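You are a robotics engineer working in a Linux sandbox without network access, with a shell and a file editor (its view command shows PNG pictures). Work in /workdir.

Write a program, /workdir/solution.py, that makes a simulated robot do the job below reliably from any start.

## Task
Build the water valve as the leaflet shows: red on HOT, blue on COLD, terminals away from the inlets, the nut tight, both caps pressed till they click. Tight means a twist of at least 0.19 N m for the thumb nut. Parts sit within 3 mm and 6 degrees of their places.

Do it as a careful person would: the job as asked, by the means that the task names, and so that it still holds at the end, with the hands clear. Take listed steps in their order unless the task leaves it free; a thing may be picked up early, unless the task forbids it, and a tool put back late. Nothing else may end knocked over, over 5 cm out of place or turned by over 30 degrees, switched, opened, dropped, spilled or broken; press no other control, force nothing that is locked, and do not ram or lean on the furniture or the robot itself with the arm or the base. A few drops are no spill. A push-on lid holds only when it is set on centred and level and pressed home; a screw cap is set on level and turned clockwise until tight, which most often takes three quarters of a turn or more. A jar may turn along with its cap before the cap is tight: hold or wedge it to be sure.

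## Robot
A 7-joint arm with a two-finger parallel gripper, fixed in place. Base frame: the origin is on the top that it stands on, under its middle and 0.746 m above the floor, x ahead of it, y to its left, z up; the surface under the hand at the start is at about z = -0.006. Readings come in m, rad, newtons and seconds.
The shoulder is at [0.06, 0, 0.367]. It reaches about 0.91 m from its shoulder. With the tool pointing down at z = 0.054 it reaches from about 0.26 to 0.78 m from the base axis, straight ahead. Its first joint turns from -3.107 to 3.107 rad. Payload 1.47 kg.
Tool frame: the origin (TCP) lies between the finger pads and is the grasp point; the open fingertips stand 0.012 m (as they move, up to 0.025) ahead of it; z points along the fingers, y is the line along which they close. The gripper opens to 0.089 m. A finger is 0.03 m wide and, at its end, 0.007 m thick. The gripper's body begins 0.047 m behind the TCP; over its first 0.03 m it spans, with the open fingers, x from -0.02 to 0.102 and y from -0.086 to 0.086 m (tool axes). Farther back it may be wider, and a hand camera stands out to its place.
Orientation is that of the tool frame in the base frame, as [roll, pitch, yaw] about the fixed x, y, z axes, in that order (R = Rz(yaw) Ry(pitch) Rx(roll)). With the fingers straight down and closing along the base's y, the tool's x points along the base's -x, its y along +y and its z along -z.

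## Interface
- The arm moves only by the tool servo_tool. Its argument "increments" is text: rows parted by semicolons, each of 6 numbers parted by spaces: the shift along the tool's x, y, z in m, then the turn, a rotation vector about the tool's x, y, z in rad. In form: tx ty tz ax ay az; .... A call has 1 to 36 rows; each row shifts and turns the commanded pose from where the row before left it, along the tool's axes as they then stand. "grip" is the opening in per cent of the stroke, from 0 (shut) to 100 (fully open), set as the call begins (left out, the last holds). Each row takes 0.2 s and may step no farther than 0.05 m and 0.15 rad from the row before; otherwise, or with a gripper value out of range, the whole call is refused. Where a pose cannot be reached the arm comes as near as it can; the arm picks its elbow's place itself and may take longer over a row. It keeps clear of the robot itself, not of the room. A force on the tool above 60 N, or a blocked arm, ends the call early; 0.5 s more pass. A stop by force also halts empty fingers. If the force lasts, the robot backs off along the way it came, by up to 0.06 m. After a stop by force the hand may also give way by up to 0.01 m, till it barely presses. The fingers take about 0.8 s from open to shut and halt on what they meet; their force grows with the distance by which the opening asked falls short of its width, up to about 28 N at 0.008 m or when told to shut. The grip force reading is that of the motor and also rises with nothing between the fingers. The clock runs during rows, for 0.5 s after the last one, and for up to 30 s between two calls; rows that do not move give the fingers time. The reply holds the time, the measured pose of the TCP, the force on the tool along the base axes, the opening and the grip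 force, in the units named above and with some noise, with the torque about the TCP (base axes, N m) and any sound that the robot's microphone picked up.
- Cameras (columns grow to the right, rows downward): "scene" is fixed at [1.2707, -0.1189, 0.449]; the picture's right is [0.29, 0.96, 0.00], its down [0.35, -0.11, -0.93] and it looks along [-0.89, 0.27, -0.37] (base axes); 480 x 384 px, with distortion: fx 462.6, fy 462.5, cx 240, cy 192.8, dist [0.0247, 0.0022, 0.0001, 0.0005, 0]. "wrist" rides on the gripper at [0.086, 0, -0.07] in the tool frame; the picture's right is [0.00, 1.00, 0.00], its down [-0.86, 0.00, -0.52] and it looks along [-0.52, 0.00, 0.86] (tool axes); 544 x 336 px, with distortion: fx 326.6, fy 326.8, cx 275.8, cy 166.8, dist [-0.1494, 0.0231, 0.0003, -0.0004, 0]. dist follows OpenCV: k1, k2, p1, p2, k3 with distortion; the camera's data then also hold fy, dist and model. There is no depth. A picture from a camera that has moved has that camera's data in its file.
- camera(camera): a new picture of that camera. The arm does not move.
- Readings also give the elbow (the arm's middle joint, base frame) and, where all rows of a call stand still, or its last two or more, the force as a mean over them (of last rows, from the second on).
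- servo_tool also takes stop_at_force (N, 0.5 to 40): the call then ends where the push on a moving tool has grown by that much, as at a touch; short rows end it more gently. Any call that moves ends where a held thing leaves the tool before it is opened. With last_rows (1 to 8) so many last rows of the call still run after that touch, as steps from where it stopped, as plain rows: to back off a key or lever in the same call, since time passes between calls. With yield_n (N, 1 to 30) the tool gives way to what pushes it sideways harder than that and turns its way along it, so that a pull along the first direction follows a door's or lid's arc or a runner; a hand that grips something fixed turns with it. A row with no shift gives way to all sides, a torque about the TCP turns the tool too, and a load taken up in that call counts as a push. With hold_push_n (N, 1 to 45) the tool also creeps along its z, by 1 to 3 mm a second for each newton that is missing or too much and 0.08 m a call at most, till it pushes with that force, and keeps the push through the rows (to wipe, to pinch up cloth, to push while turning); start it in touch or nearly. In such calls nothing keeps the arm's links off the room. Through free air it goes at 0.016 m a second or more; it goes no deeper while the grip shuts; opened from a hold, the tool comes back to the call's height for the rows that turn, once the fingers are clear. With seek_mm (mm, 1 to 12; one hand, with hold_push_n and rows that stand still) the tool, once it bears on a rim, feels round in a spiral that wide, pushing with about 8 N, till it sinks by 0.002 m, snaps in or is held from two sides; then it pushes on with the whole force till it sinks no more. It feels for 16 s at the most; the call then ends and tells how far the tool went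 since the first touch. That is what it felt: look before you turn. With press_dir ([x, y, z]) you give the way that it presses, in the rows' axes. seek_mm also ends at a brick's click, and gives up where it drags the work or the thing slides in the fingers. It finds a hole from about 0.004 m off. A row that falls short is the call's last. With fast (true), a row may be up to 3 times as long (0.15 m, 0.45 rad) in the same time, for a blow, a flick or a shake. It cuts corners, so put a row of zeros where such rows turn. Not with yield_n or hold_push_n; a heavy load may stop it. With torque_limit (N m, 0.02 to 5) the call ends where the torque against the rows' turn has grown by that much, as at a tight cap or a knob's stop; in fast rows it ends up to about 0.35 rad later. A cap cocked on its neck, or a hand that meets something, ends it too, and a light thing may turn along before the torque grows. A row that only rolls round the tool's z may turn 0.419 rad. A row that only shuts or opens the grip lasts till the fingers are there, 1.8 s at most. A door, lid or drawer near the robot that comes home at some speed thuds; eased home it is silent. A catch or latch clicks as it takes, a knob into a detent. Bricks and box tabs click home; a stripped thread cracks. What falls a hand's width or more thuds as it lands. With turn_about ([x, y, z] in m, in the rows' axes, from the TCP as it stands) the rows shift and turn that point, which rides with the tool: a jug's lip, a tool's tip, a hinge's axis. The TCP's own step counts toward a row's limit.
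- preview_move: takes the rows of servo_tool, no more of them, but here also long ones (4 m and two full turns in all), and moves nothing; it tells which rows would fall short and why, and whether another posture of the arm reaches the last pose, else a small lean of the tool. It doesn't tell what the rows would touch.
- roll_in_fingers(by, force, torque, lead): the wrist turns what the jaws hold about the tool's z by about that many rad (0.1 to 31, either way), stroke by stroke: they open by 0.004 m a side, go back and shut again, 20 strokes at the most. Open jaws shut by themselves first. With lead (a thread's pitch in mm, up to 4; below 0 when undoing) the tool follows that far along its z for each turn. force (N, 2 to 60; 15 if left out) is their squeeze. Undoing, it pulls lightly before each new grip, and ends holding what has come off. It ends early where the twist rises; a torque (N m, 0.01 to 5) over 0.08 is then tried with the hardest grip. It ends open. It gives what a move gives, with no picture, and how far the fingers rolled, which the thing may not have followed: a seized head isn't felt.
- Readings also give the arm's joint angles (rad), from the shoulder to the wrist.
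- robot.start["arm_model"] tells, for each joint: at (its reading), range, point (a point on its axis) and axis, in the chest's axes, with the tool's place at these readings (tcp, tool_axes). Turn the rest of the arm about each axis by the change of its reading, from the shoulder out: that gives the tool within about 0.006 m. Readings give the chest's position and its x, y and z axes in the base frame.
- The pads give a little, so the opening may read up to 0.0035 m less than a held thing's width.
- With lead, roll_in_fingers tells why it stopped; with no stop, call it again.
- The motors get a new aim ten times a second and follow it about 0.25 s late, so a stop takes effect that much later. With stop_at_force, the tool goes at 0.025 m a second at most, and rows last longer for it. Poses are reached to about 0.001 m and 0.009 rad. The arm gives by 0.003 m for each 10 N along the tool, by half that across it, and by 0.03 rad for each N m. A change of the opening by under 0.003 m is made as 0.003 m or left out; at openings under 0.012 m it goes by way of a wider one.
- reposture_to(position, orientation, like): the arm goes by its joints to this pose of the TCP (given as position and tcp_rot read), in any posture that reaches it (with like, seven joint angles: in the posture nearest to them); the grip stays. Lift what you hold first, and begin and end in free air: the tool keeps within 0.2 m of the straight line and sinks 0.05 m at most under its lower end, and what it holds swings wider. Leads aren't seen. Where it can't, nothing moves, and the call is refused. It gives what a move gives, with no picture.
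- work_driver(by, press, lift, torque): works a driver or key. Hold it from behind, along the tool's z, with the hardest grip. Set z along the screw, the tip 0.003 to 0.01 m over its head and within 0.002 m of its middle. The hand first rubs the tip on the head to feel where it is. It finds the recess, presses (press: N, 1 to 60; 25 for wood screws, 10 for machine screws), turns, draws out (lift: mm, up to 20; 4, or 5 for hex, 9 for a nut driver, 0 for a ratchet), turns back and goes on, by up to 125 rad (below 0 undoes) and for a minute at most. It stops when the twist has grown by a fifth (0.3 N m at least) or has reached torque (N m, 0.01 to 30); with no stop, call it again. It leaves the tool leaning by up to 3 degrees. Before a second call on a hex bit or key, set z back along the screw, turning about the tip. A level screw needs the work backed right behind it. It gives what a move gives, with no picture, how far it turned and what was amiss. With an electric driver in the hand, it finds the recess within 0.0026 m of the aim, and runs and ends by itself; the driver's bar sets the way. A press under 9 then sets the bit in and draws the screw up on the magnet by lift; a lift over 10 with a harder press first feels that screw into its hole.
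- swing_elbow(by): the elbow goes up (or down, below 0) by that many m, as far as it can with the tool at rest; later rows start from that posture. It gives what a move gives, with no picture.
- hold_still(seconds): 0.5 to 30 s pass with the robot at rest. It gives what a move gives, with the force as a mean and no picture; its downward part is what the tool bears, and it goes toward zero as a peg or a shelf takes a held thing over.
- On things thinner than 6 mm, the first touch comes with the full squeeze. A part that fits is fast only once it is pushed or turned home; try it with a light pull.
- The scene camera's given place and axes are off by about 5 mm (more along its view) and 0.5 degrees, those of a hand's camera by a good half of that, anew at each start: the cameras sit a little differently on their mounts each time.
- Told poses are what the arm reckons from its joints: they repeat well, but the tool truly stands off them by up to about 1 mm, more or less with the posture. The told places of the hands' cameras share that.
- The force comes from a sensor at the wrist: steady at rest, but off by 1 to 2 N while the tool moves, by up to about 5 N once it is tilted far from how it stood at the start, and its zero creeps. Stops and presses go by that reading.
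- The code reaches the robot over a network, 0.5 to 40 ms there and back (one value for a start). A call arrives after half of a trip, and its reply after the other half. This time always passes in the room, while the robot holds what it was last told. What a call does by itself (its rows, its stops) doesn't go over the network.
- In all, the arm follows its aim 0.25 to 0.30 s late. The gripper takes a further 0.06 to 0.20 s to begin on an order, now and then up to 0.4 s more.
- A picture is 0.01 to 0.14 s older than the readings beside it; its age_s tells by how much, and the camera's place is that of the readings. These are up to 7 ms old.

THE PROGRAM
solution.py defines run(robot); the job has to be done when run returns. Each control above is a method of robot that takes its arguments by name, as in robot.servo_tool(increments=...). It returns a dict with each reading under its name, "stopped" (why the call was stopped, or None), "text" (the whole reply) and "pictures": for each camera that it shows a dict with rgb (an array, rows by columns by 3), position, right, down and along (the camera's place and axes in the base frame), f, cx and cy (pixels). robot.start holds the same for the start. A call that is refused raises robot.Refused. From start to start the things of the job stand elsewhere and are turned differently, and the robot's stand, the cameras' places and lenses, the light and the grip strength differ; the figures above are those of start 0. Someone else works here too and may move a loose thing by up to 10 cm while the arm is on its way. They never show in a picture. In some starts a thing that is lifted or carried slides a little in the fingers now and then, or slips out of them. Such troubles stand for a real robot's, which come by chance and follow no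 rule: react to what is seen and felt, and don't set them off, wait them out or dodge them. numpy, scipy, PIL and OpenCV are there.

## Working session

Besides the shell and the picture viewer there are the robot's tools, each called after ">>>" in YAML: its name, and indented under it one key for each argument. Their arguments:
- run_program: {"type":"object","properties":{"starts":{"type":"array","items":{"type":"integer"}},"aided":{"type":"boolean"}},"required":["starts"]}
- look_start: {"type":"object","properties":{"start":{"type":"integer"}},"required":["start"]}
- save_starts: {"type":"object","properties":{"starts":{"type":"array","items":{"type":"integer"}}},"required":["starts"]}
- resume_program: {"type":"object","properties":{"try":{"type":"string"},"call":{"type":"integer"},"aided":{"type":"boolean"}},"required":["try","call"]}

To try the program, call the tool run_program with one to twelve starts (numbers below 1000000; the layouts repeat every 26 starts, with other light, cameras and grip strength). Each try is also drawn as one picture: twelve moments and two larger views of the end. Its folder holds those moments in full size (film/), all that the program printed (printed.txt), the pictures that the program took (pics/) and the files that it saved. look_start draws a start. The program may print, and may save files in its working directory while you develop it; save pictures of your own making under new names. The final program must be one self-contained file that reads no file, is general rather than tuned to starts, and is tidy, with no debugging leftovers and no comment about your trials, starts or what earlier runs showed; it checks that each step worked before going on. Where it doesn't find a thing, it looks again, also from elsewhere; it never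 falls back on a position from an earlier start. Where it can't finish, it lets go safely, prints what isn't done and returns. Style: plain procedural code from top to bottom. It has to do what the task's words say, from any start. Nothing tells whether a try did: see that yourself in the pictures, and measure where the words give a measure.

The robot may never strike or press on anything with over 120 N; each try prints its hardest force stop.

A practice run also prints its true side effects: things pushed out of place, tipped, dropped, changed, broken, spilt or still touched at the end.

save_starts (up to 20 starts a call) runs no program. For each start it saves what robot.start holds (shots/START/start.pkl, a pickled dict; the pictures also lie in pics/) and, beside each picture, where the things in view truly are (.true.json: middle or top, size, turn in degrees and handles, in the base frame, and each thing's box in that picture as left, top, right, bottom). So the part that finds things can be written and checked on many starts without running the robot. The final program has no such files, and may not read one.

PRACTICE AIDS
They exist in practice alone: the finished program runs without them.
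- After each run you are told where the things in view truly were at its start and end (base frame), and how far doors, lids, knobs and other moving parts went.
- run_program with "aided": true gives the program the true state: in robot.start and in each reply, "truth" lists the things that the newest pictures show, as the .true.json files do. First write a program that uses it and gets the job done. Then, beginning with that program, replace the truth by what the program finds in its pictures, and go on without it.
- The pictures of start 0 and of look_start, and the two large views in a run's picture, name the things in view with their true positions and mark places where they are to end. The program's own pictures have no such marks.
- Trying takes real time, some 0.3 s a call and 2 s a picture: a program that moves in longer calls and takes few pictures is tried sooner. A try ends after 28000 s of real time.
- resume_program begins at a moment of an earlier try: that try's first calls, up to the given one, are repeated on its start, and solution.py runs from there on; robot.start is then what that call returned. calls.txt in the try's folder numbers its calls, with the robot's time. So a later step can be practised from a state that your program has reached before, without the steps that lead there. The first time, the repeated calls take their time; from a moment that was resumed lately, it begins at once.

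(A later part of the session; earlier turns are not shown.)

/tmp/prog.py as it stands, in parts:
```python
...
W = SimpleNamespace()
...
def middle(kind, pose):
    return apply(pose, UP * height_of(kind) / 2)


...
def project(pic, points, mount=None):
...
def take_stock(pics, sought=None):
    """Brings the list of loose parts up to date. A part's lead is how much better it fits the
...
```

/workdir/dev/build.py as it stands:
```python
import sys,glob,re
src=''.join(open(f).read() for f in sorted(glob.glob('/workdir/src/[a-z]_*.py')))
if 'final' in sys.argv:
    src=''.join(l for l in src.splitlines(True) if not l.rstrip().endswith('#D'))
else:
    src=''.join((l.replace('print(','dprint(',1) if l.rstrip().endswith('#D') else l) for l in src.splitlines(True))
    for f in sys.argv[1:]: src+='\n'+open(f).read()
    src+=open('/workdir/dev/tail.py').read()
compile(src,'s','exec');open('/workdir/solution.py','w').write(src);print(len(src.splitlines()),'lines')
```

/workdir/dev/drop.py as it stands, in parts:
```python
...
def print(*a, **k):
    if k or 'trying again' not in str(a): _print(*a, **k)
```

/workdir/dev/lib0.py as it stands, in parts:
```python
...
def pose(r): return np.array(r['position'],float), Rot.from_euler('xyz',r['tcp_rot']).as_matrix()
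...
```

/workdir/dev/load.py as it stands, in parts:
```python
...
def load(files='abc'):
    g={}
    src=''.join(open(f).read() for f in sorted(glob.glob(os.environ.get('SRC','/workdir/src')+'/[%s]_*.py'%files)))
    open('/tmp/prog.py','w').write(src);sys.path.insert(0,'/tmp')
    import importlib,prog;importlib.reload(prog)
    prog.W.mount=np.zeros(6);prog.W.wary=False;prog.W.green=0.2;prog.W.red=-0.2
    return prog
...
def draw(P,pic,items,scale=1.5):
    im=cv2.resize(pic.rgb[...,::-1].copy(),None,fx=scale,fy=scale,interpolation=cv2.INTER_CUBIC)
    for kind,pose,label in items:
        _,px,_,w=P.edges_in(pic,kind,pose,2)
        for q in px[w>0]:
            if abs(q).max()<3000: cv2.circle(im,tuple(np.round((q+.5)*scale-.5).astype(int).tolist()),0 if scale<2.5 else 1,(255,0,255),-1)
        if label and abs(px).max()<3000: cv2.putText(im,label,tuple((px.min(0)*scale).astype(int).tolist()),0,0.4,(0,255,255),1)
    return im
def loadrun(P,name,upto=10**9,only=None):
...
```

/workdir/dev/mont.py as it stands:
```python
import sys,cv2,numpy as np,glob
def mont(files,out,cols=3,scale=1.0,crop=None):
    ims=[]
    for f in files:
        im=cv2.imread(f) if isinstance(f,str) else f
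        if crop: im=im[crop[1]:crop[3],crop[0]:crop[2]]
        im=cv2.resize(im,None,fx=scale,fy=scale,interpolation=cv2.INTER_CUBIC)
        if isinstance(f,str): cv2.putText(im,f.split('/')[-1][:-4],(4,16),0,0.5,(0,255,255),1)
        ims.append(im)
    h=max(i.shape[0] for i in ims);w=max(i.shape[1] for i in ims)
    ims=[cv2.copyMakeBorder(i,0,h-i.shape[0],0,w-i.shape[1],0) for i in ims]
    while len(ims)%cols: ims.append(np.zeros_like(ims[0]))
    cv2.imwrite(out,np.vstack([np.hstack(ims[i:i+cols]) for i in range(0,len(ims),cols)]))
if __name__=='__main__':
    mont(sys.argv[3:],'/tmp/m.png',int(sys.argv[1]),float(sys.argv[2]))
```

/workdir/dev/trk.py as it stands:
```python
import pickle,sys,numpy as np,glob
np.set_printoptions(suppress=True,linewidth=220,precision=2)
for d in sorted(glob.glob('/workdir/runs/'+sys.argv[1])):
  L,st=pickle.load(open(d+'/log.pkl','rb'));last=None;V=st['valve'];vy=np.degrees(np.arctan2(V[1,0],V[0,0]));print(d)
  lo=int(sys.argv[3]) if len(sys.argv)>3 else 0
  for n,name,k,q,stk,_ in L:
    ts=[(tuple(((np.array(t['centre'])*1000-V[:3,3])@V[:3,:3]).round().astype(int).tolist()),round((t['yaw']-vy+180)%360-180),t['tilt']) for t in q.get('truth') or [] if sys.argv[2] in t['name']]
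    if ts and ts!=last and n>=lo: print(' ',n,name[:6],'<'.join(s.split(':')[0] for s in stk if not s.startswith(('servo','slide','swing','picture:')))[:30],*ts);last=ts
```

>>> run_program:
  starts: [67,68,69,70,71,72,73,74]
  aided: true

```text
start 67: the program ran to its end; ended at 1086 s after 636 calls; force stops 0; side effects: none; picture: runs/029_start67/film.png
truly, at the start (base frame, m): valve diaphragm middle [0.111, 0.431, -0.001], turned -68.0 degrees; valve plunger middle [0.357, 0.112, 0.006], turned 146.0 degrees; guide tube middle [0.245, 0.152, 0.018], turned 77.0 degrees; red solenoid middle [0.624, 0.226, 0.003], turned 32.0 degrees; inlet screen middle [0.403, -0.026, 0.002], turned -6.0 degrees; valve diaphragm middle [0.293, 0.222, -0.001], turned -106.0 degrees; valve plunger middle [0.171, 0.206, 0.006], turned -38.0 degrees; guide tube middle [0.347, 0.32, 0.018], turned 144.0 degrees; blue solenoid middle [0.543, 0.078, 0.003], turned 111.0 degrees; inlet screen middle [0.346, 0.064, 0.002], turned 58.0 degrees; yoke plate middle [0.601, 0.312, 0.004], turned -24.0 degrees; red dust cap middle [0.811, 0.283, 0.003], turned 26.0 degrees; blue dust cap middle [0.734, 0.242, 0.003], turned -98.0 degrees; thumb nut middle [0.608, -0.021, -0.001], turned -116.0 degrees
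truly, at the end (base frame, m): guide tube middle [0.394, 0.246, 0.057], turned 59.0 degrees; red solenoid middle [0.395, 0.253, 0.061], turned -1.0 degrees; guide tube middle [0.453, 0.246, 0.057], turned 122.0 degrees; blue solenoid middle [0.453, 0.254, 0.061], turned 0.0 degrees; yoke plate middle [0.424, 0.246, 0.076], turned 0.0 degrees; red dust cap middle [0.394, 0.195, 0.053], turned 95.0 degrees; blue dust cap middle [0.452, 0.194, 0.053], turned -28.0 degrees; thumb nut middle [0.424, 0.246, 0.086], turned -153.0 degrees; plate rest middle [0.601, 0.312, -0.004], turned -25.0 degrees; plunger holder middle [0.239, 0.296, -0.003], turned 0.0 degrees; leaflet middle [0.536, 0.469, 0.123], turned 3.0 degrees
inlet screen: it is no longer where it was seen; trying again
The valve is built.
real 1129 cpu 65 mem 269

start 68: the program ran to its end; ended at 997 s after 586 calls; force stops 0; side effects: none; picture: runs/029_start68/film.png
truly, at the start (base frame, m): valve diaphragm middle [0.21, 0.41, 0.003], turned -6.0 degrees; valve plunger middle [0.166, 0.398, 0.01], turned -112.0 degrees; guide tube middle [0.316, 0.092, 0.022], turned 44.0 degrees; red solenoid middle [0.592, 0.235, 0.007], turned 10.0 degrees; inlet screen middle [0.305, -0.004, 0.005], turned -73.0 degrees; valve diaphragm middle [0.339, 0.163, 0.003], turned -67.0 degrees; valve plunger middle [0.374, 0.197, 0.01], turned 45.0 degrees; guide tube middle [0.246, 0.039, 0.022], turned -174.0 degrees; blue solenoid middle [0.47, 0.148, 0.007], turned 119.0 degrees; inlet screen middle [0.355, 0.371, 0.005], turned 34.0 degrees; yoke plate middle [0.507, 0.418, 0.008], turned 26.0 degrees; red dust cap middle [0.489, 0.294, 0.007], turned 94.0 degrees; blue dust cap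 middle [0.623, 0.081, 0.007], turned -17.0 degrees; thumb nut middle [0.596, 0.372, 0.003], turned -127.0 degrees; plunger holder middle [0.15, 0.33, 0.001], turned 2.0 degrees; leaflet middle [0.269, 0.562, 0.127], turned 4.0 degrees
truly, at the end (base frame, m): guide tube middle [0.308, 0.288, 0.061], turned 70.0 degrees; red solenoid middle [0.307, 0.296, 0.065], turned 2.0 degrees; guide tube middle [0.366, 0.291, 0.061], turned -159.0 degrees; blue solenoid middle [0.366, 0.299, 0.065], turned 2.0 degrees; yoke plate middle [0.337, 0.29, 0.079], turned 2.0 degrees; red dust cap middle [0.31, 0.236, 0.057], turned 157.0 degrees; blue dust cap middle [0.368, 0.238, 0.057], turned 66.0 degrees; thumb nut middle [0.337, 0.289, 0.089], turned -174.0 degrees; plate rest middle [0.507, 0.418, 0.0], turned 26.0 degrees; plunger holder middle [0.15, 0.33, 0.001], turned 2.0 degrees; leaflet middle [0.269, 0.562, 0.127], turned 4.0 degrees
The valve is built.
real 1049 cpu 69 mem 271

start 69: the program ran to its end; ended at 1059 s after 620 calls; force stops 0; side effects: none; picture: runs/029_start69/film.png
truly, at the start (base frame, m): valve diaphragm middle [0.55, 0.006, 0.007], turned 107.0 degrees; valve plunger middle [0.433, 0.009, 0.014], turned 134.0 degrees; guide tube middle [0.408, -0.27, 0.026], turned -110.0 degrees; red solenoid middle [0.519, -0.241, 0.011], turned -143.0 degrees; inlet screen middle [0.606, -0.107, 0.01], turned 73.0 degrees; valve diaphragm middle [0.654, 0.104, 0.007], turned -37.0 degrees; valve plunger middle [0.614, -0.159, 0.014], turned 153.0 degrees; guide tube middle [0.533, 0.106, 0.026], turned -79.0 degrees; blue solenoid middle [0.176, -0.066, 0.011], turned 37.0 degrees; inlet screen middle [0.863, -0.171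, 0.01], turned 173.0 degrees; yoke plate middle [0.275, -0.202, 0.012], turned -155.0 degrees; red dust cap middle [0.371, -0.117, 0.011], turned -122.0 degrees; blue dust cap middle [0.425, 0.061, 0.011], turned 136.0 degrees; thumb nut middle [0.326, 0.082, 0.007], turned -146.0 degrees
truly, at the end (base frame, m): guide tube middle [0.448, -0.15, 0.065], turned -95.0 degrees; red solenoid middle [0.505, -0.163, 0.069], turned 173.0 degrees; guide tube middle [0.506, -0.156, 0.065], turned -115.0 degrees; blue solenoid middle [0.448, -0.158, 0.069], turned 174.0 degrees; yoke plate middle [0.477, -0.153, 0.084], turned 175.0 degrees; red dust cap middle [0.511, -0.104, 0.061], turned -37.0 degrees; blue dust cap middle [0.454, -0.098, 0.061], turned 30.0 degrees; thumb nut middle [0.477, -0.152, 0.094], turned 161.0 degrees; plate rest middle [0.275, -0.202, 0.004], turned -155.0 degrees; plunger holder middle [0.656, -0.22, 0.014], turned 174.0 degrees; leaflet middle [0.407, -0.417, 0.131], turned 173.0 degrees
The valve is built.
real 1071 cpu 69 mem 279

start 70: the program ran to its end; ended at 1076 s after 659 calls; force stops 0; side effects: none; picture: runs/029_start70/film.png
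truly, at the start (base frame, m): 
truly, at the end (base frame, m): 
The valve is built.
real 1086 cpu 74 mem 281

start 71: the program ran to its end; ended at 1073 s after 657 calls; force stops 0; side effects: none; picture: runs/029_start71/film.png
truly, at the start (base frame, m): valve diaphragm middle [0.253, 0.272, 0.007], turned -113.0 degrees; valve plunger middle [0.508, 0.345, 0.014], turned -172.0 degrees; guide tube middle [0.158, 0.221, 0.026], turned 5.0 degrees; red solenoid middle [0.736, 0.352, 0.011], turned -20.0 degrees; inlet screen middle [0.086, 0.409, 0.009], turned 159.0 degrees; valve diaphragm middle [0.439, 0.2, 0.007], turned 107.0 degrees; valve plunger middle [0.439, 0.404, 0.014], turned -136.0 degrees; guide tube middle [0.305, 0.164, 0.026], turned 100.0 degrees; blue solenoid middle [0.391, 0.091, 0.011], turned 132.0 degrees; inlet screen middle [0.135, 0.361, 0.009], turned 170.0 degrees; yoke plate middle [0.602, 0.329, 0.012], turned 25.0 degrees; red dust cap middle [0.367, 0.393, 0.011], turned -71.0 degrees; blue dust cap middle [0.685, 0.159, 0.011], turned 62.0 degrees; thumb nut middle [0.688, 0.261, 0.007], turned -122.0 degrees; plate rest middle [0.602, 0.329, 0.004], turned 25.0 degrees; leaflet middle [0.463, 0.588, 0.131], turned -9.0 degrees
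truly, at the end (base frame, m): 
The valve is built.
real 1069 cpu 83 mem 284

start 72: the program ran to its end; ended at 1010 s after 590 calls; force stops 0; side effects: none; picture: runs/029_start72/film.png
truly, at the start (base frame, m): valve diaphragm middle [0.275, 0.079, -0.001], turned 79.0 degrees; valve plunger middle [0.359, 0.017, 0.006], turned -120.0 degrees; guide tube middle [0.507, 0.237, 0.018], turned 92.0 degrees; red solenoid middle [0.538, 0.15, 0.003], turned 103.0 degrees; inlet screen middle [0.152, 0.112, 0.002], turned -31.0 degrees; valve diaphragm middle [0.342, 0.301, -0.001], turned -160.0 degrees; guide tube middle [0.224, 0.16, 0.018], turned 20.0 degrees; blue solenoid middle [0.508, 0.012, 0.003], turned -137.0 degrees; inlet screen middle [0.35, 0.057, 0.002], turned -128.0 degrees; yoke plate middle [0.61, 0.249, 0.004], turned 7.0 degrees; red dust cap middle [0.738, 0.177, 0.003], turned 50.0 degrees; blue dust cap middle [0.408, 0.069, 0.003], turned -41.0 degrees; thumb nut middle [0.663, 0.017, -0.001], turned 86.0 degrees; plate rest middle [0.61, 0.249, -0.004], turned 7.0 degrees
truly, at the end (base frame, m): guide tube middle [0.383, 0.184, 0.057], turned 76.0 degrees; red solenoid middle [0.383, 0.192, 0.061], turned -6.0 degrees; guide tube middle [0.44, 0.179, 0.057], turned -5.0 degrees; blue solenoid middle [0.441, 0.187, 0.061], turned -5.0 degrees; yoke plate middle [0.412, 0.182, 0.076], turned -5.0 degrees; red dust cap middle [0.378, 0.133, 0.053], turned 126.0 degrees; blue dust cap middle [0.436, 0.127, 0.053], turned 133.0 degrees; thumb nut middle [0.412, 0.182, 0.086], turned 47.0 degrees; plate rest middle [0.61, 0.249, -0.004], turned 7.0 degrees; plunger holder middle [0.232, 0.247, 0.006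], turned -5.0 degrees; leaflet middle [0.544, 0.418, 0.123], turned -7.0 degrees
The valve is built.
real 1043 cpu 67 mem 269

start 73: the program ran to its end; ended at 1071 s after 641 calls; force stops 0; side effects: none; picture: runs/029_start73/film.png
truly, at the start (base frame, m): valve diaphragm middle [0.305, 0.372, 0.004], turned 30.0 degrees; valve plunger middle [0.616, 0.272, 0.011], turned -164.0 degrees; guide tube middle [0.527, 0.076, 0.023], turned 132.0 degrees; red solenoid middle [0.681, -0.06, 0.008], turned 150.0 degrees; inlet screen middle [0.399, 0.235, 0.006], turned 25.0 degrees; valve diaphragm middle [0.325, 0.085, 0.004], turned 179.0 degrees; valve plunger middle [0.504, 0.129, 0.011], turned -177.0 degrees; guide tube middle [0.405, 0.084, 0.023], turned -110.0 degrees; blue solenoid middle [0.512, 0.323, 0.008], turned -62.0 degrees; inlet screen middle [0.358, 0.129, 0.006], turned 126.0 degrees; yoke plate middle [0.762, 0.17, 0.009], turned 20.0 degrees; red dust cap middle [0.818, 0.276, 0.008], turned 161.0 degrees; blue dust cap middle [0.867, 0.045, 0.008], turned -170.0 degrees; thumb nut middle [0.544, -0.033, 0.004], turned 109.0 degrees; plunger holder middle [0.339, 0.293, 0.011], turned -5.0 degrees; leaflet middle [0.613, 0.464, 0.128], turned -6.0 degrees
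truly, at the end (base frame, m): guide tube middle [0.49, 0.23, 0.062], turned 138.0 degrees; red solenoid middle [0.491, 0.238, 0.066], turned -3.0 degrees; guide tube middle [0.548, 0.225, 0.062], turned -105.0 degrees; blue solenoid middle [0.549, 0.233, 0.066], turned -4.0 degrees; yoke plate middle [0.519, 0.228, 0.08], turned -5.0 degrees; red dust cap middle [0.485, 0.179, 0.058], turned -136.0 degrees; blue dust cap middle [0.543, 0.173, 0.058], turned -89.0 degrees; thumb nut middle [0.519, 0.228, 0.09], turned 69.0 degrees; plate rest middle [0.762, 0.17, 0.001], turned 20.0 degrees; plunger holder middle [0.339, 0.293, 0.011], turned -5.0 degrees; leaflet middle [0.613, 0.464, 0.128], turned -6.0 degrees
The valve is built.
real 1112 cpu 67 mem 279

start 74: the program ran to its end; ended at 1059 s after 645 calls; force stops 0; side effects: none; picture: runs/029_start74/film.png
truly, at the start (base frame, m): valve diaphragm middle [0.363, 0.404, 0.002], turned 178.0 degrees; valve plunger middle [0.168, 0.318, 0.01], turned -129.0 degrees; guide tube middle [0.155, 0.442, 0.021], turned 38.0 degrees; red solenoid middle [0.656, 0.198, 0.007], turned 68.0 degrees; inlet screen middle [0.141, 0.374, 0.005], turned -84.0 degrees; valve diaphragm middle [0.481, 0.387, 0.002], turned 178.0 degrees; valve plunger middle [0.592, 0.264, 0.01], turned -150.0 degrees; guide tube middle [0.288, 0.245, 0.021], turned 90.0 degrees; blue solenoid middle [0.557, 0.072, 0.007], turned 5.0 degrees; inlet screen middle [0.422, 0.402, 0.005], turned -19.0 degrees; yoke plate middle [0.622, 0.348, 0.007], turned -24.0 degrees; red dust cap middle [0.735, 0.421, 0.007], turned 133.0 degrees; blue dust cap middle [0.788, 0.145, 0.007], turned -173.0 degrees; thumb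 nut middle [0.514, 0.164, 0.002], turned -56.0 degrees
truly, at the end (base frame, m): guide tube middle [0.464, 0.304, 0.06], turned -19.0 degrees; red solenoid middle [0.405, 0.308, 0.065], turned 3.0 degrees; guide tube middle [0.406, 0.301, 0.06], turned 63.0 degrees; blue solenoid middle [0.463, 0.312, 0.065], turned 2.0 degrees; yoke plate middle [0.435, 0.302, 0.079], turned 3.0 degrees; red dust cap middle [0.408, 0.249, 0.057], turned -166.0 degrees; blue dust cap middle [0.466, 0.252, 0.057], turned -94.0 degrees; thumb nut middle [0.435, 0.302, 0.089], turned -104.0 degrees; plate rest middle [0.622, 0.348, 0.0], turned -24.0 degrees; plunger holder middle [0.247, 0.341, 0.001], turned 3.0 degrees; leaflet middle [0.422, 0.562, 0.127], turned 2.0 degrees
diaphragm: it is no longer where it was seen; trying again
The valve is built.
real 1110 cpu 72 mem 278
```

```bash
cd /workdir/dev; python3 chk.py '029*'; cat drop.py cfg.py; ls ../runs/029_start70; cat ../runs/029_start70/printed.txt | head
```

```text
029_start67 [] rolls [0.3, 0.3, 0.3] []
029_start68 [] rolls [0.3, 0.3, 0.3] []
029_start69 [] rolls [0.3, 0.3, 0.3] []
029_start70 ['blue dust cap MISSING'] rolls [0.3, 0.3, 0.3] []
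029_start71 ['blue dust cap MISSING'] rolls [0.3, 0.3, 0.3] []
029_start72 [] rolls [0.3, 0.3, 0.3] []
029_start73 [] rolls [0.3, 0.3, 0.3] []
029_start74 [] rolls [0.3, 0.3, 0.3] []
_rng = np.random.default_rng()
_first = int(_rng.choice(FIRST))
_plan = SimpleNamespace(where=None)
def _drop():
    _plan.where, where = None, _plan.where
    held, pose = W.held, W.aim
    turn = _rng.normal(0, 0.16, 3) * (where != 'above')
    off = _rng.normal(0, {'over': 18, 'above': 3}.get(where, 0), 3) * (1, 1, 0)
    slide(shifted(pose, off, turn))
    W.held = None; set_fingers(held.width + 14); slide(shifted(pose, 30 * UP)); W.held = held
    dprint('DROP', held.kind, where); _plan.n = getattr(_plan, 'n', 0) + 1
    set_fingers(0)
_take, _travel, _do, _lower = take, travel, do_step, lower_in
def take(*a):
    _take(*a)
    if _plan.where == 'lift': _drop()
def travel(goal):
    if W.held and _plan.where == 'raise': slide(overhead(W.aim)); _drop()
    _travel(goal)
    if W.held and _plan.where == 'over': _drop()
def lower_in(home):
    if _plan.where == 'above': _drop()
    _lower(home)
def do_step(kind, seat):
    _plan.where = _rng.choice(['lift', 'raise', 'over', 'above'], p=PROB) if 0 <= len(W.fitted) - _first < SPAN and not any(np.allclose(W.robot.start['pictures']['wrist']['position'], p, atol=3e-4) for p in NODROP) else None
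    _do(kind, seat); dprint('DONE', kind)
_print = print
def print(*a, **k):
    if k or 'trying again' not in str(a): _print(*a, **k)
FIRST=[0,1,2,3,4,5,6,7,8,9,10,11]; SPAN=3; PROB=[.25,.25,.45,.05]
NODROP=[[0.27, 0.3857, 0.3727]]
calls.txt
dev.txt
film
film.png
log.pkl
pics
printed.txt
solution.py
The valve is built.
real 1086 cpu 74 mem 281
```

View /workdir/runs/029_start70/film.png

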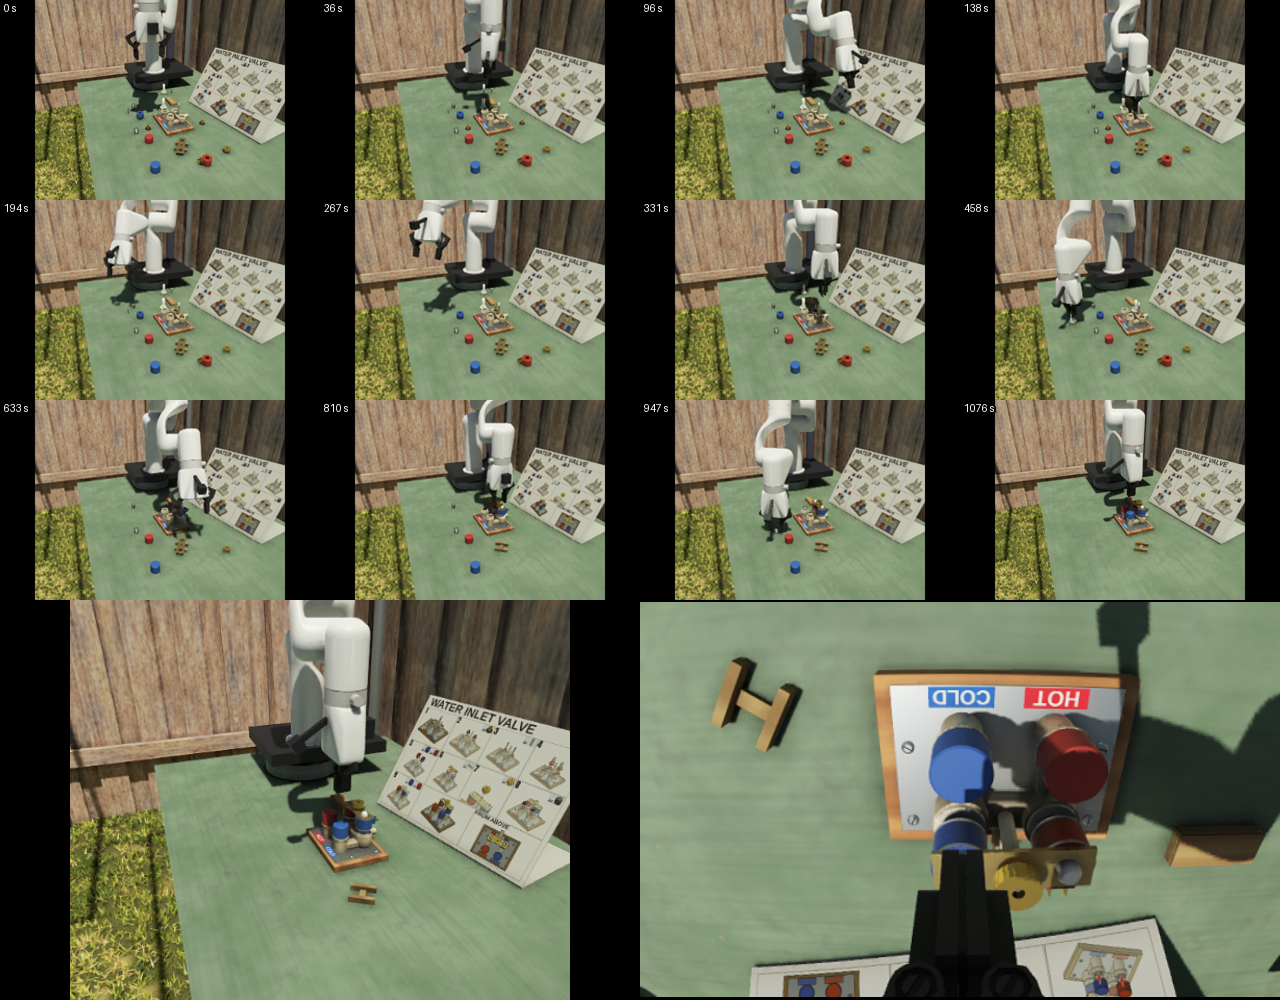

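```bash
cd /workdir/dev; ls ../runs/029_start70/pics | head -5; ls ../runs/029_start69/pics | head -5; python3 - <<'E'
import pickle
for s in (69,70,71):
    L,st=pickle.load(open('/workdir/runs/029_start%d/log.pkl'%s,'rb'))
    print(s,''.join(('c' if name=='camera' else '.') if q.get('truth') else ('C' if name=='camera' else '_') for n,name,k,q,*_ in L)[::3])
    print([k for k in L[5][3]])
E
```

```text
000_scene.json
000_scene.png
000_wrist.json
000_wrist.png
005_wrist.json
000_scene.json
000_scene.png
000_wrist.json
000_wrist.png
005_wrist.json
69 .cccccccccccccc......c......c...............c.cc.....c......c...............c.cc.....c......c......c............c.cc.....c....c.cc.......c.cc.....................c............c.cc.....c......c...............
['stopped', 'text', 'time_s', 'position', 'tcp_rot', 'contact_force', 'mean force', 'torque', 'width', 'grasp_force', 'joint angles', 'elbow', "joints allow a turn about the tool's z of", 'chest position', 'chest axes', 'truth']
70 _CcCCCccccCCCCC______C......C_________._____C_CC_____CCC____C____________C_CC_____C______C______c_______C______C__.......______C_____________C_____C..__..c.C__......._________C______C_____C_CC_____C______C___......._____
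['stopped', 'text', 'time_s', 'position', 'tcp_rot', 'contact_force', 'mean force', 'torque', 'width', 'grasp_force', 'joint angles', 'elbow', "joints allow a turn about the tool's z of", 'chest position', 'chest axes', 'truth']
71 .cCCCCccccCCCCC______C______C_________.___..c.cc.____C......C___________________.___..c..cc..____.._________C_____________C....c...c.....c.C__......._________C_____C___C____C______C___C____________C_CC_______c......C___
['stopped', 'text', 'time_s', 'position', 'tcp_rot', 'contact_force', 'mean force', 'torque', 'width', 'grasp_force', 'joint angles', 'elbow', "joints allow a turn about the tool's z of", 'chest position', 'chest axes', 'truth']
```

```bash
cd /workdir/dev; cat > cfg.py <<'E'
FIRST=[0,1,2,3,4,5,6,7,8,8,9,9,10,11,12,13]; SPAN=1; PROB=[.2,.45,.35,0]
NODROP=[]
E
python3 build.py cfg.py drop.py
```

```text
1560 lines
```

>>> run_program:
  starts: [75,76,77,78,79,80,81,82]
  aided: true

```text
start 75: the program ran to its end; ended at 1397 s after 998 calls; force stops 0; side effects: none; picture: runs/030_start75/film.png
truly, at the start (base frame, m): valve diaphragm middle [0.429, 0.17, 0.003], turned -132.0 degrees; valve plunger middle [0.603, 0.179, 0.011], turned 101.0 degrees; guide tube middle [0.29, 0.274, 0.022], turned 32.0 degrees; red solenoid middle [0.568, 0.395, 0.008], turned 96.0 degrees; inlet screen middle [0.23, 0.229, 0.006], turned 45.0 degrees; valve diaphragm middle [0.361, 0.249, 0.003], turned -100.0 degrees; valve plunger middle [0.237, 0.421, 0.011], turned -70.0 degrees; guide tube middle [0.425, 0.113, 0.022], turned 126.0 degrees; blue solenoid middle [0.647, 0.137, 0.008], turned -18.0 degrees; inlet screen middle [0.306, 0.194, 0.006], turned -174.0 degrees; yoke plate middle [0.741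, 0.372, 0.008], turned 12.0 degrees; red dust cap middle [0.607, 0.022, 0.008], turned 130.0 degrees; blue dust cap middle [0.655, 0.248, 0.008], turned -78.0 degrees; thumb nut middle [0.487, 0.068, 0.003], turned -151.0 degrees; plunger holder middle [0.332, 0.329, 0.002], turned 1.0 degrees
truly, at the end (base frame, m): guide tube middle [0.526, 0.251, 0.052], turned -86.0 degrees; red solenoid middle [0.489, 0.29, 0.066], turned 0.0 degrees; inlet screen middle [0.23, 0.229, 0.006], turned 45.0 degrees; valve diaphragm middle [0.607, 0.318, 0.005], turned 101.0 degrees; guide tube middle [0.489, 0.283, 0.061], turned 124.0 degrees; blue solenoid middle [0.51, 0.247, 0.053], turned -73.0 degrees; inlet screen middle [0.306, 0.194, 0.006], turned -174.0 degrees; yoke plate middle [0.524, 0.257, 0.036], turned 3.0 degrees; red dust cap middle [0.607, 0.022, 0.008], turned 130.0 degrees; blue dust cap middle [0.655, 0.248, 0.008], turned -78.0 degrees; thumb nut middle [0.487, 0.068, 0.003], turned -151.0 degrees; plunger holder middle [0.332, 0.329, 0.002], turned 1.0 degrees
Stopped: it was not found. Not fitted: yoke plate, thumb nut, inlet screen, inlet screen, red cap, blue cap
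real 1377 cpu 243 mem 325

start 76: the program ran to its end; ended at 1263 s after 789 calls; force stops 0; side effects: none; picture: runs/030_start76/film.png
truly, at the start (base frame, m): 
truly, at the end (base frame, m): 
The valve is built.
real 1262 cpu 78 mem 313

start 77: the program ran to its end; ended at 755 s after 566 calls; force stops 0; side effects: none; picture: runs/030_start77/film.png
truly, at the start (base frame, m): 
truly, at the end (base frame, m): guide tube middle [0.433, 0.137, 0.059], turned -44.0 degrees; red solenoid middle [0.516, -0.116, 0.01], turned -102.0 degrees; inlet screen middle [0.174, 0.065, 0.003], turned 159.0 degrees; guide tube middle [0.491, 0.131, 0.059], turned 47.0 degrees; blue solenoid middle [0.69, -0.066, 0.005], turned -8.0 degrees; inlet screen middle [0.454, 0.195, 0.003], turned 85.0 degrees; yoke plate middle [0.633, 0.154, 0.006], turned 8.0 degrees; red dust cap middle [0.753, 0.033, 0.005], turned -9.0 degrees; blue dust cap middle [0.522, 0.216, 0.005], turned -50.0 degrees; thumb nut middle [0.455, 0.239, 0.001], turned 42.0 degrees; plate rest middle [0.633, 0.154, -0.002], turned 8.0 degrees
Stopped: it was not found. Not fitted: red solenoid, blue solenoid, yoke plate, thumb nut, inlet screen, inlet screen, red cap, blue cap
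real 779 cpu 110 mem 362

start 78: the program ran to its end; ended at 1239 s after 767 calls; force stops 0; side effects: none; picture: runs/030_start78/film.png
truly, at the start (base frame, m): valve diaphragm middle [0.486, 0.316, 0.003], turned 51.0 degrees; valve plunger middle [0.576, 0.085, 0.01], turned 16.0 degrees; guide tube middle [0.335, 0.028, 0.022], turned -30.0 degrees; red solenoid middle [0.383, 0.289, 0.007], turned 160.0 degrees; inlet screen middle [0.147, 0.229, 0.005], turned 169.0 degrees; valve diaphragm middle [0.189, 0.295, 0.003], turned -28.0 degrees; valve plunger middle [0.281, 0.072, 0.01], turned -88.0 degrees; guide tube middle [0.328, 0.154, 0.022], turned 80.0 degrees; blue solenoid middle [0.424, 0.019, 0.007], turned -159.0 degrees; inlet screen middle [0.483, 0.058, 0.005], turned -36.0 degrees; yoke plate middle [0.627, 0.247, 0.008], turned -17.0 degrees; red dust cap middle [0.593, 0.034, 0.007], turned -166.0 degrees; blue dust cap middle [0.783, 0.169, 0.007], turned -88.0 degrees; thumb nut middle [0.64, 0.167, 0.003], turned 118.0 degrees; plate rest middle [0.627, 0.247, 0.0], turned -17.0 degrees
truly, at the end (base frame, m): guide tube middle [0.502, 0.206, 0.061], turned 60.0 degrees; red solenoid middle [0.444, 0.211, 0.065], turned 2.0 degrees; guide tube middle [0.444, 0.204, 0.061], turned 81.0 degrees; blue solenoid middle [0.502, 0.213, 0.065], turned 0.0 degrees; yoke plate middle [0.473, 0.205, 0.08], turned 2.0 degrees; red dust cap middle [0.444, 0.153, 0.057], turned -76.0 degrees; blue dust cap middle [0.502, 0.153, 0.057], turned -4.0 degrees; thumb nut middle [0.473, 0.205, 0.089], turned 71.0 degrees; plate rest middle [0.627, 0.247, 0.0], turned -17.0 degrees; plunger holder middle [0.287, 0.252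, 0.01], turned 0.0 degrees; leaflet middle [0.481, 0.479, 0.127], turned 10.0 degrees
The valve is built.
real 1305 cpu 80 mem 306

start 79: the program ran to its end; ended at 1343 s after 862 calls; force stops 0; side effects: none; picture: runs/030_start79/film.png
truly, at the start (base frame, m): valve diaphragm middle [0.352, 0.124, 0.001], turned 64.0 degrees; valve plunger middle [0.269, 0.013, 0.009], turned -154.0 degrees; guide tube middle [0.205, 0.363, 0.02], turned -137.0 degrees; red solenoid middle [0.397, 0.04, 0.006], turned -7.0 degrees; inlet screen middle [0.173, 0.153, 0.004], turned -20.0 degrees; valve diaphragm middle [0.475, 0.264, 0.001], turned 156.0 degrees; valve plunger middle [0.448, -0.006, 0.009], turned 139.0 degrees; guide tube middle [0.58, 0.239, 0.02], turned -41.0 degrees; blue solenoid middle [0.738, 0.066, 0.006], turned -4.0 degrees; inlet screen middle [0.358, -0.088, 0.004], turned -97.0 degrees; yoke plate middle [0.673, 0.146, 0.006], turned -31.0 degrees; red dust cap middle [0.734, -0.075, 0.006], turned -85.0 degrees; blue dust cap middle [0.795, 0.029, 0.006], turned 25.0 degrees; thumb nut middle [0.641, 0.214, 0.001], turned 174.0 degrees; plunger holder middle [0.304, 0.219, 0.0], turned -3.0 degrees; plate rest middle [0.673, 0.146, -0.001], turned -31.0 degrees
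truly, at the end (base frame, m): guide tube middle [0.516, 0.161, 0.059], turned 170.0 degrees; red solenoid middle [0.459, 0.172, 0.064], turned -3.0 degrees; guide tube middle [0.458, 0.164, 0.059], turned -47.0 degrees; blue solenoid middle [0.517, 0.169, 0.064], turned -1.0 degrees; yoke plate middle [0.488, 0.163, 0.078], turned -3.0 degrees; red dust cap middle [0.455, 0.112, 0.056], turned 11.0 degrees; blue dust cap middle [0.513, 0.109, 0.056], turned 87.0 degrees; thumb nut middle [0.487, 0.163, 0.088], turned 137.0 degrees; plate rest middle [0.673, 0.146, -0.001], turned -31.0 degrees; plunger holder middle [0.304, 0.219, 0.0], turned -3.0 degrees; leaflet middle [0.504, 0.437, 0.125], turned 8.0 degrees
The valve is built.
real 1371 cpu 88 mem 336

start 80: the program ran to its end; ended at 1332 s after 817 calls; force stops 0; side effects: none; picture: runs/030_start80/film.png
truly, at the start (base frame, m): valve diaphragm middle [0.567, 0.015, -0.001], turned -68.0 degrees; valve plunger middle [0.295, 0.14, 0.007], turned 141.0 degrees; guide tube middle [0.379, 0.068, 0.018], turned -50.0 degrees; red solenoid middle [0.703, 0.144, 0.004], turned -95.0 degrees; inlet screen middle [0.155, 0.258, 0.002], turned 91.0 degrees; valve diaphragm middle [0.388, 0.178, -0.001], turned -172.0 degrees; valve plunger middle [0.706, 0.202, 0.007], turned 130.0 degrees; guide tube middle [0.33, 0.199, 0.018], turned -13.0 degrees; blue solenoid middle [0.456, 0.087, 0.004], turned -39.0 degrees; inlet screen middle [0.507, 0.152, 0.002], turned 153.0 degrees; yoke plate middle [0.681, 0.343, 0.004], turned 25.0 degrees; red dust cap middle [0.801, 0.259, 0.004], turned -77.0 degrees; blue dust cap middle [0.563, 0.146, 0.004], turned -65.0 degrees; thumb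 nut middle [0.645, 0.197, -0.001], turned -126.0 degrees; plunger holder middle [0.325, 0.288, -0.002], turned 3.0 degrees
truly, at the end (base frame, m): guide tube middle [0.484, 0.249, 0.057], turned -33.0 degrees; red solenoid middle [0.483, 0.256, 0.061], turned 6.0 degrees; guide tube middle [0.542, 0.254, 0.057], turned -27.0 degrees; blue solenoid middle [0.542, 0.261, 0.061], turned 5.0 degrees; yoke plate middle [0.513, 0.252, 0.076], turned 5.0 degrees; red dust cap middle [0.487, 0.198, 0.054], turned -5.0 degrees; blue dust cap middle [0.545, 0.201, 0.054], turned 108.0 degrees; thumb nut middle [0.512, 0.251, 0.086], turned -176.0 degrees; plate rest middle [0.681, 0.343, -0.003], turned 25.0 degrees; plunger holder middle [0.325, 0.288, -0.002], turned 3.0 degrees; leaflet middle [0.391, 0.479, 0.123], turned -3.0 degrees
The valve is built.
real 1340 cpu 93 mem 327

start 81: the program ran to its end; ended at 1212 s after 755 calls; force stops 0; side effects: none; picture: runs/030_start81/film.png
truly, at the start (base frame, m): valve diaphragm middle [0.523, 0.184, 0.0], turned -150.0 degrees; guide tube middle [0.334, 0.129, 0.019], turned 17.0 degrees; red solenoid middle [0.192, -0.253, 0.005], turned 117.0 degrees; inlet screen middle [0.569, 0.261, 0.003], turned -70.0 degrees; valve diaphragm middle [0.628, 0.061, 0.0], turned -8.0 degrees; valve plunger middle [0.776, 0.245, 0.008], turned -111.0 degrees; guide tube middle [0.311, 0.228, 0.019], turned -12.0 degrees; blue solenoid middle [0.141, -0.188, 0.005], turned -32.0 degrees; inlet screen middle [0.654, 0.214, 0.003], turned 0.0 degrees; yoke plate middle [0.309, -0.131, 0.005], turned -163.0 degrees; red dust cap middle [0.259, 0.126, 0.005], turned -83.0 degrees; blue dust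 cap middle [0.429, 0.243, 0.005], turned -155.0 degrees; thumb nut middle [0.159, -0.092, 0.0], turned 166.0 degrees
truly, at the end (base frame, m): guide tube middle [0.471, 0.057, 0.058], turned 8.0 degrees; red solenoid middle [0.476, 0.051, 0.062], turned -140.0 degrees; guide tube middle [0.427, 0.019, 0.058], turned -32.0 degrees; blue solenoid middle [0.433, 0.014, 0.062], turned -140.0 degrees; yoke plate middle [0.45, 0.038, 0.077], turned -140.0 degrees; red dust cap middle [0.438, 0.097, 0.055], turned -127.0 degrees; blue dust cap middle [0.394, 0.059, 0.055], turned 125.0 degrees; thumb nut middle [0.449, 0.038, 0.087], turned 125.0 degrees; plate rest middle [0.309, -0.131, -0.002], turned -163.0 degrees; plunger holder middle [0.622, 0.12, -0.001], turned -140.0 degrees; leaflet middle [0.694, -0.1, 0.124], turned -129.0 degrees
The valve is built.
real 1212 cpu 76 mem 291

start 82: the program ran to its end; ended at 1503 s after 929 calls; force stops 0; side effects: none; picture: runs/030_start82/film.png
truly, at the start (base frame, m): valve diaphragm middle [0.378, 0.227, 0.001], turned -110.0 degrees; valve plunger middle [0.196, 0.027, 0.008], turned 70.0 degrees; guide tube middle [0.448, -0.028, 0.02], turned 46.0 degrees; red solenoid middle [0.739, 0.13, 0.005], turned -67.0 degrees; inlet screen middle [0.337, 0.091, 0.004], turned 136.0 degrees; valve diaphragm middle [0.377, 0.148, 0.001], turned 95.0 degrees; valve plunger middle [0.628, 0.088, 0.008], turned -81.0 degrees; guide tube middle [0.549, 0.251, 0.02], turned 163.0 degrees; blue solenoid middle [0.824, 0.188, 0.005], turned 13.0 degrees; inlet screen middle [0.47, 0.202, 0.004], turned -163.0 degrees; yoke plate middle [0.711, 0.203, 0.006], turned -16.0 degrees; red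 dust cap middle [0.87, 0.025, 0.005], turned -8.0 degrees; blue dust cap middle [0.591, -0.042, 0.005], turned -72.0 degrees; thumb nut middle [0.716, -0.036, 0.001], turned 164.0 degrees
truly, at the end (base frame, m): guide tube middle [0.52, 0.15, 0.059], turned 70.0 degrees; red solenoid middle [0.461, 0.153, 0.063], turned 5.0 degrees; guide tube middle [0.462, 0.145, 0.059], turned 155.0 degrees; blue solenoid middle [0.52, 0.158, 0.063], turned 5.0 degrees; yoke plate middle [0.491, 0.147, 0.078], turned 5.0 degrees; red dust cap middle [0.466, 0.093, 0.055], turned 90.0 degrees; blue dust cap middle [0.523, 0.098, 0.055], turned 23.0 degrees; thumb nut middle [0.49, 0.148, 0.088], turned 132.0 degrees; plate rest middle [0.711, 0.203, -0.002], turned -16.0 degrees; plunger holder middle [0.302, 0.181, -0.001], turned 5.0 degrees; leaflet middle [0.45, 0.402, 0.125], turned 10.0 degrees
The valve is built.
real 1535 cpu 135 mem 332
```

```bash
cd /workdir/dev; python3 chk.py '030*'; grep -E "DROP|SETBACK" ../runs/030*/dev.txt | cut -c17-100; echo; sed -n '/DROP/,$p' ../runs/030_start75/dev.txt | cut -c1-150 | head -12;  echo; sed -n '/locate red sol/,$p' ../runs/030_start77/dev.txt | grep -v mouth | cut -c1-150 | head -30; python3 trk.py 030_start77 'red sol' | tail -8; python3 trk.py 030_start75 'yoke' | head -16;
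```

```text
030_start75 ['yoke plate MISSING', 'thumb nut MISSING', 'inlet screen MISSING', 'inlet screen MISSING', 'red dust cap MISSING'] rolls [] []
030_start76 ['blue dust cap MISSING'] rolls [0.3, 0.3, 0.3] []
030_start77 ['red solenoid MISSING', 'blue solenoid MISSING', 'yoke plate MISSING', 'thumb nut MISSING', 'inlet screen MISSING'] rolls [] ['326:slide<take<take']
030_start78 [] rolls [0.3, 0.3, 0.3] []
030_start79 [] rolls [0.3, 0.3, 0.3] ['82:slide<travel<travel']
030_start80 [] rolls [0.3, 0.3, 0.3] []
030_start81 ['blue solenoid e2.3 y0 t0'] rolls [0.3, 0.3, 0.3] []
030_start82 [] rolls [0.3, 0.3, 0.3] ['403:slide<take<take', '449:slide<take<take']
t75/dev.txt:#366 DROP yoke plate over
t75/dev.txt:#367 SETBACK it slipped out of the fingers
t75/dev.txt:#547 SETBACK the fingers can not get at it
t76/dev.txt:#509 DROP inlet screen over
t76/dev.txt:#510 SETBACK it slipped out of the fingers
t77/dev.txt:#110 SETBACK it is no longer where it was seen
t77/dev.txt:#326 SETBACK it slipped out of the fingers
t78/dev.txt:#213 DROP guide tube raise
t78/dev.txt:#214 SETBACK it slipped out of the fingers
t79/dev.txt:#82 SETBACK it slipped out of the fingers
t79/dev.txt:#689 DROP blue cap raise
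t79/dev.txt:#690 SETBACK it slipped out of the fingers
t80/dev.txt:#184 DROP plunger over
t80/dev.txt:#185 SETBACK it slipped out of the fingers
t81/dev.txt:#667 DROP red cap raise
t81/dev.txt:#668 SETBACK it slipped out of the fingers
t82/dev.txt:#75 SETBACK it is no longer where it was seen
t82/dev.txt:#403 SETBACK it slipped out of the fingers
t82/dev.txt:#449 SETBACK it slipped out of the fingers
t82/dev.txt:#737 DROP inlet screen lift
t82/dev.txt:#738 SETBACK it slipped out of the fingers

#366 DROP yoke plate over
#367 SETBACK it slipped out of the fingers
#396   patch [87. 33. 12.] 0.77
#396   patch [-30. -27.  48.] 0.51
#396   patch [ 42. -27.  39.] 0.34
#396 on valve yoke plate 0.0 [ 0.17 -0.96 -0.23 86.59 34.27 11.85]
#404 locate yoke plate [328. 338.] 0.48 None
#414 locate yoke plate [1068. -107.] 0.47 [1028.   -112.      1.      0.44    0.44]
#414   ends 0.05
#414   round 2 0.47 [   0.      0.      1.   1023.01 -111.81   -6.1 ]
#414   ends 0.05
#424 locate yoke plate [ 793. -108.] 0.45 [ 796.   -115.      1.      0.36    0.06]

#311 locate red solenoid [756. 188.] 0.78 [755.   188.     1.     0.81   0.22]
#311   ends 1.24
#311 grasp 7.5 polar [716.02   3.41  29.56   0.06  -0.15] grip [-1.79 -0.   36.42] yaw -1.57 [32. 45.] -0.15 65
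#320   there 0.69
#323   there 0.68
#324   held [-1.43 -0.01 36.5 ] [-1.36 -0.27 37.52] [-1.36  0.03 37.52] [0. 0.] 32.1
#326 SETBACK it slipped out of the fingers
#337 locate red solenoid [751. 187.] 1.0 None
#367 on valve red solenoid 0.0 False
#375 locate red solenoid [691. 201.] 0.82 [691.   201.     1.     0.8    0.17]
#375   ends -0.13
#411   round 10 0.79 [  0.     0.     1.   692.07 200.71  -8.  ]
#411   ends -0.87
#411 grasp 3.3 polar [646.51   3.45  20.04   0.51  -0.8 ] grip [ 9.33  6.8  12.26] yaw -2.62 [45.6 58.6] 0.6 70
#419   there 0.69
#422   there 0.81
#423   held [ 8.53  6.69 13.59] [ 8.41  6.8  13.35] [ 8.41  6.91 13.35] [0.02 0.02] 45.6
#425 set down [ 525. -125.   -8.] [481.51   2.88  27.92   0.     0.6 ]
#444 locate red solenoid [ 523. -132.] 1.0 [ 513.   -123.      1.      0.44   -0.12]
#522 on valve red solenoid 0.0 False
#554 locate red solenoid [ 501. -120.] 0.55 [ 513.   -123.      1.      0.46   -0.14]
#564 locate red solenoid [752.  32.] 0.29 [752.    33.     1.     0.61  -0.31]
  2 repost travel<travel<picture_from<fin ((296, 82, 13), -66, 0)
  325 servo_ take<take<fetch<do_step<do_ste ((296, 83, 17), -66, 0)
  326 servo_ take<take<fetch<do_step<do_ste ((218, 88, 13), -102, 179)
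  327 servo_ recover<do_step<do_step ((217, 88, 13), -100, 180)
  424 servo_ take<take<fetch<do_step<do_ste ((217, 88, 17), -100, 180)
  425 servo_ take<take<fetch<do_step<do_ste ((217, 87, 73), -100, 180)
  427 servo_ travel<travel<set_down<fetch<d ((217, 87, 160), -100, 180)
  436 servo_ travel<travel<picture_from<loo ((77, -244, 18), -97, 90)
/workdir/runs/030_start75
  1 servo_  ((225, 86, 14), 11, 0)
  357 servo_ set_fingers<take<take<fetch<do ((225, 86, 14), 10, 0)
  359 servo_ take<take<fetch<do_step<do_ste ((224, 86, 16), 10, 0)
  360 servo_ take<take<fetch<do_step<do_ste ((225, 86, 72), 10, 0)
  362 servo_ travel<travel<line_up<fit<do_s ((225, 86, 155), 10, 0)
  363 repost travel<travel<line_up<fit<do_s ((-1, 0, 155), 0, 0)
  364 servo_ _drop<travel<line_up<fit<do_st ((-6, -20, 157), -6, 4)
  365 servo_ set_fingers<_drop<travel<line_ ((7, -26, 42), 2, 33)
```

```bash
cd /workdir/dev; cat > v2.py <<'E'
from load import *
from mont import mont
P=load('abcdefg');W=P.W
pics,_=loadrun(P,'030_start77',444,lambda n,s:437<=n)
vars(W).update(pics[-1].state);W.wary=False
f=P.take_stock(pics,'red solenoid');ims=[]
for q in f: print(q.kind,q.pose[:3,3],q.pose[:3,2],q.pose[:3,1],round(q.score,2),round(q.lead,2))
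q=max((q for q in f if q.kind=='red solenoid'),key=lambda q:q.score)
for p in pics:
    px=P.project(p,P.middle(q.kind,q.pose)).astype(int)*5
    for items in ([],[(q.kind,q.pose,'')]):
        ims.append(draw(P,p,items,5)[px[1]-170:px[1]+170,px[0]-170:px[0]+170])
mont(ims,'/tmp/m.png',4)
E
python3 v2.py
```

```text
red cap [ 512.19 -121.03   -8.  ] [0. 0. 1.] [0. 1. 0.] 0.56 0.12
red solenoid [ 512.84 -122.56   -8.  ] [0. 0. 1.] [0.08 1.   0.  ] 0.44 -0.12
```

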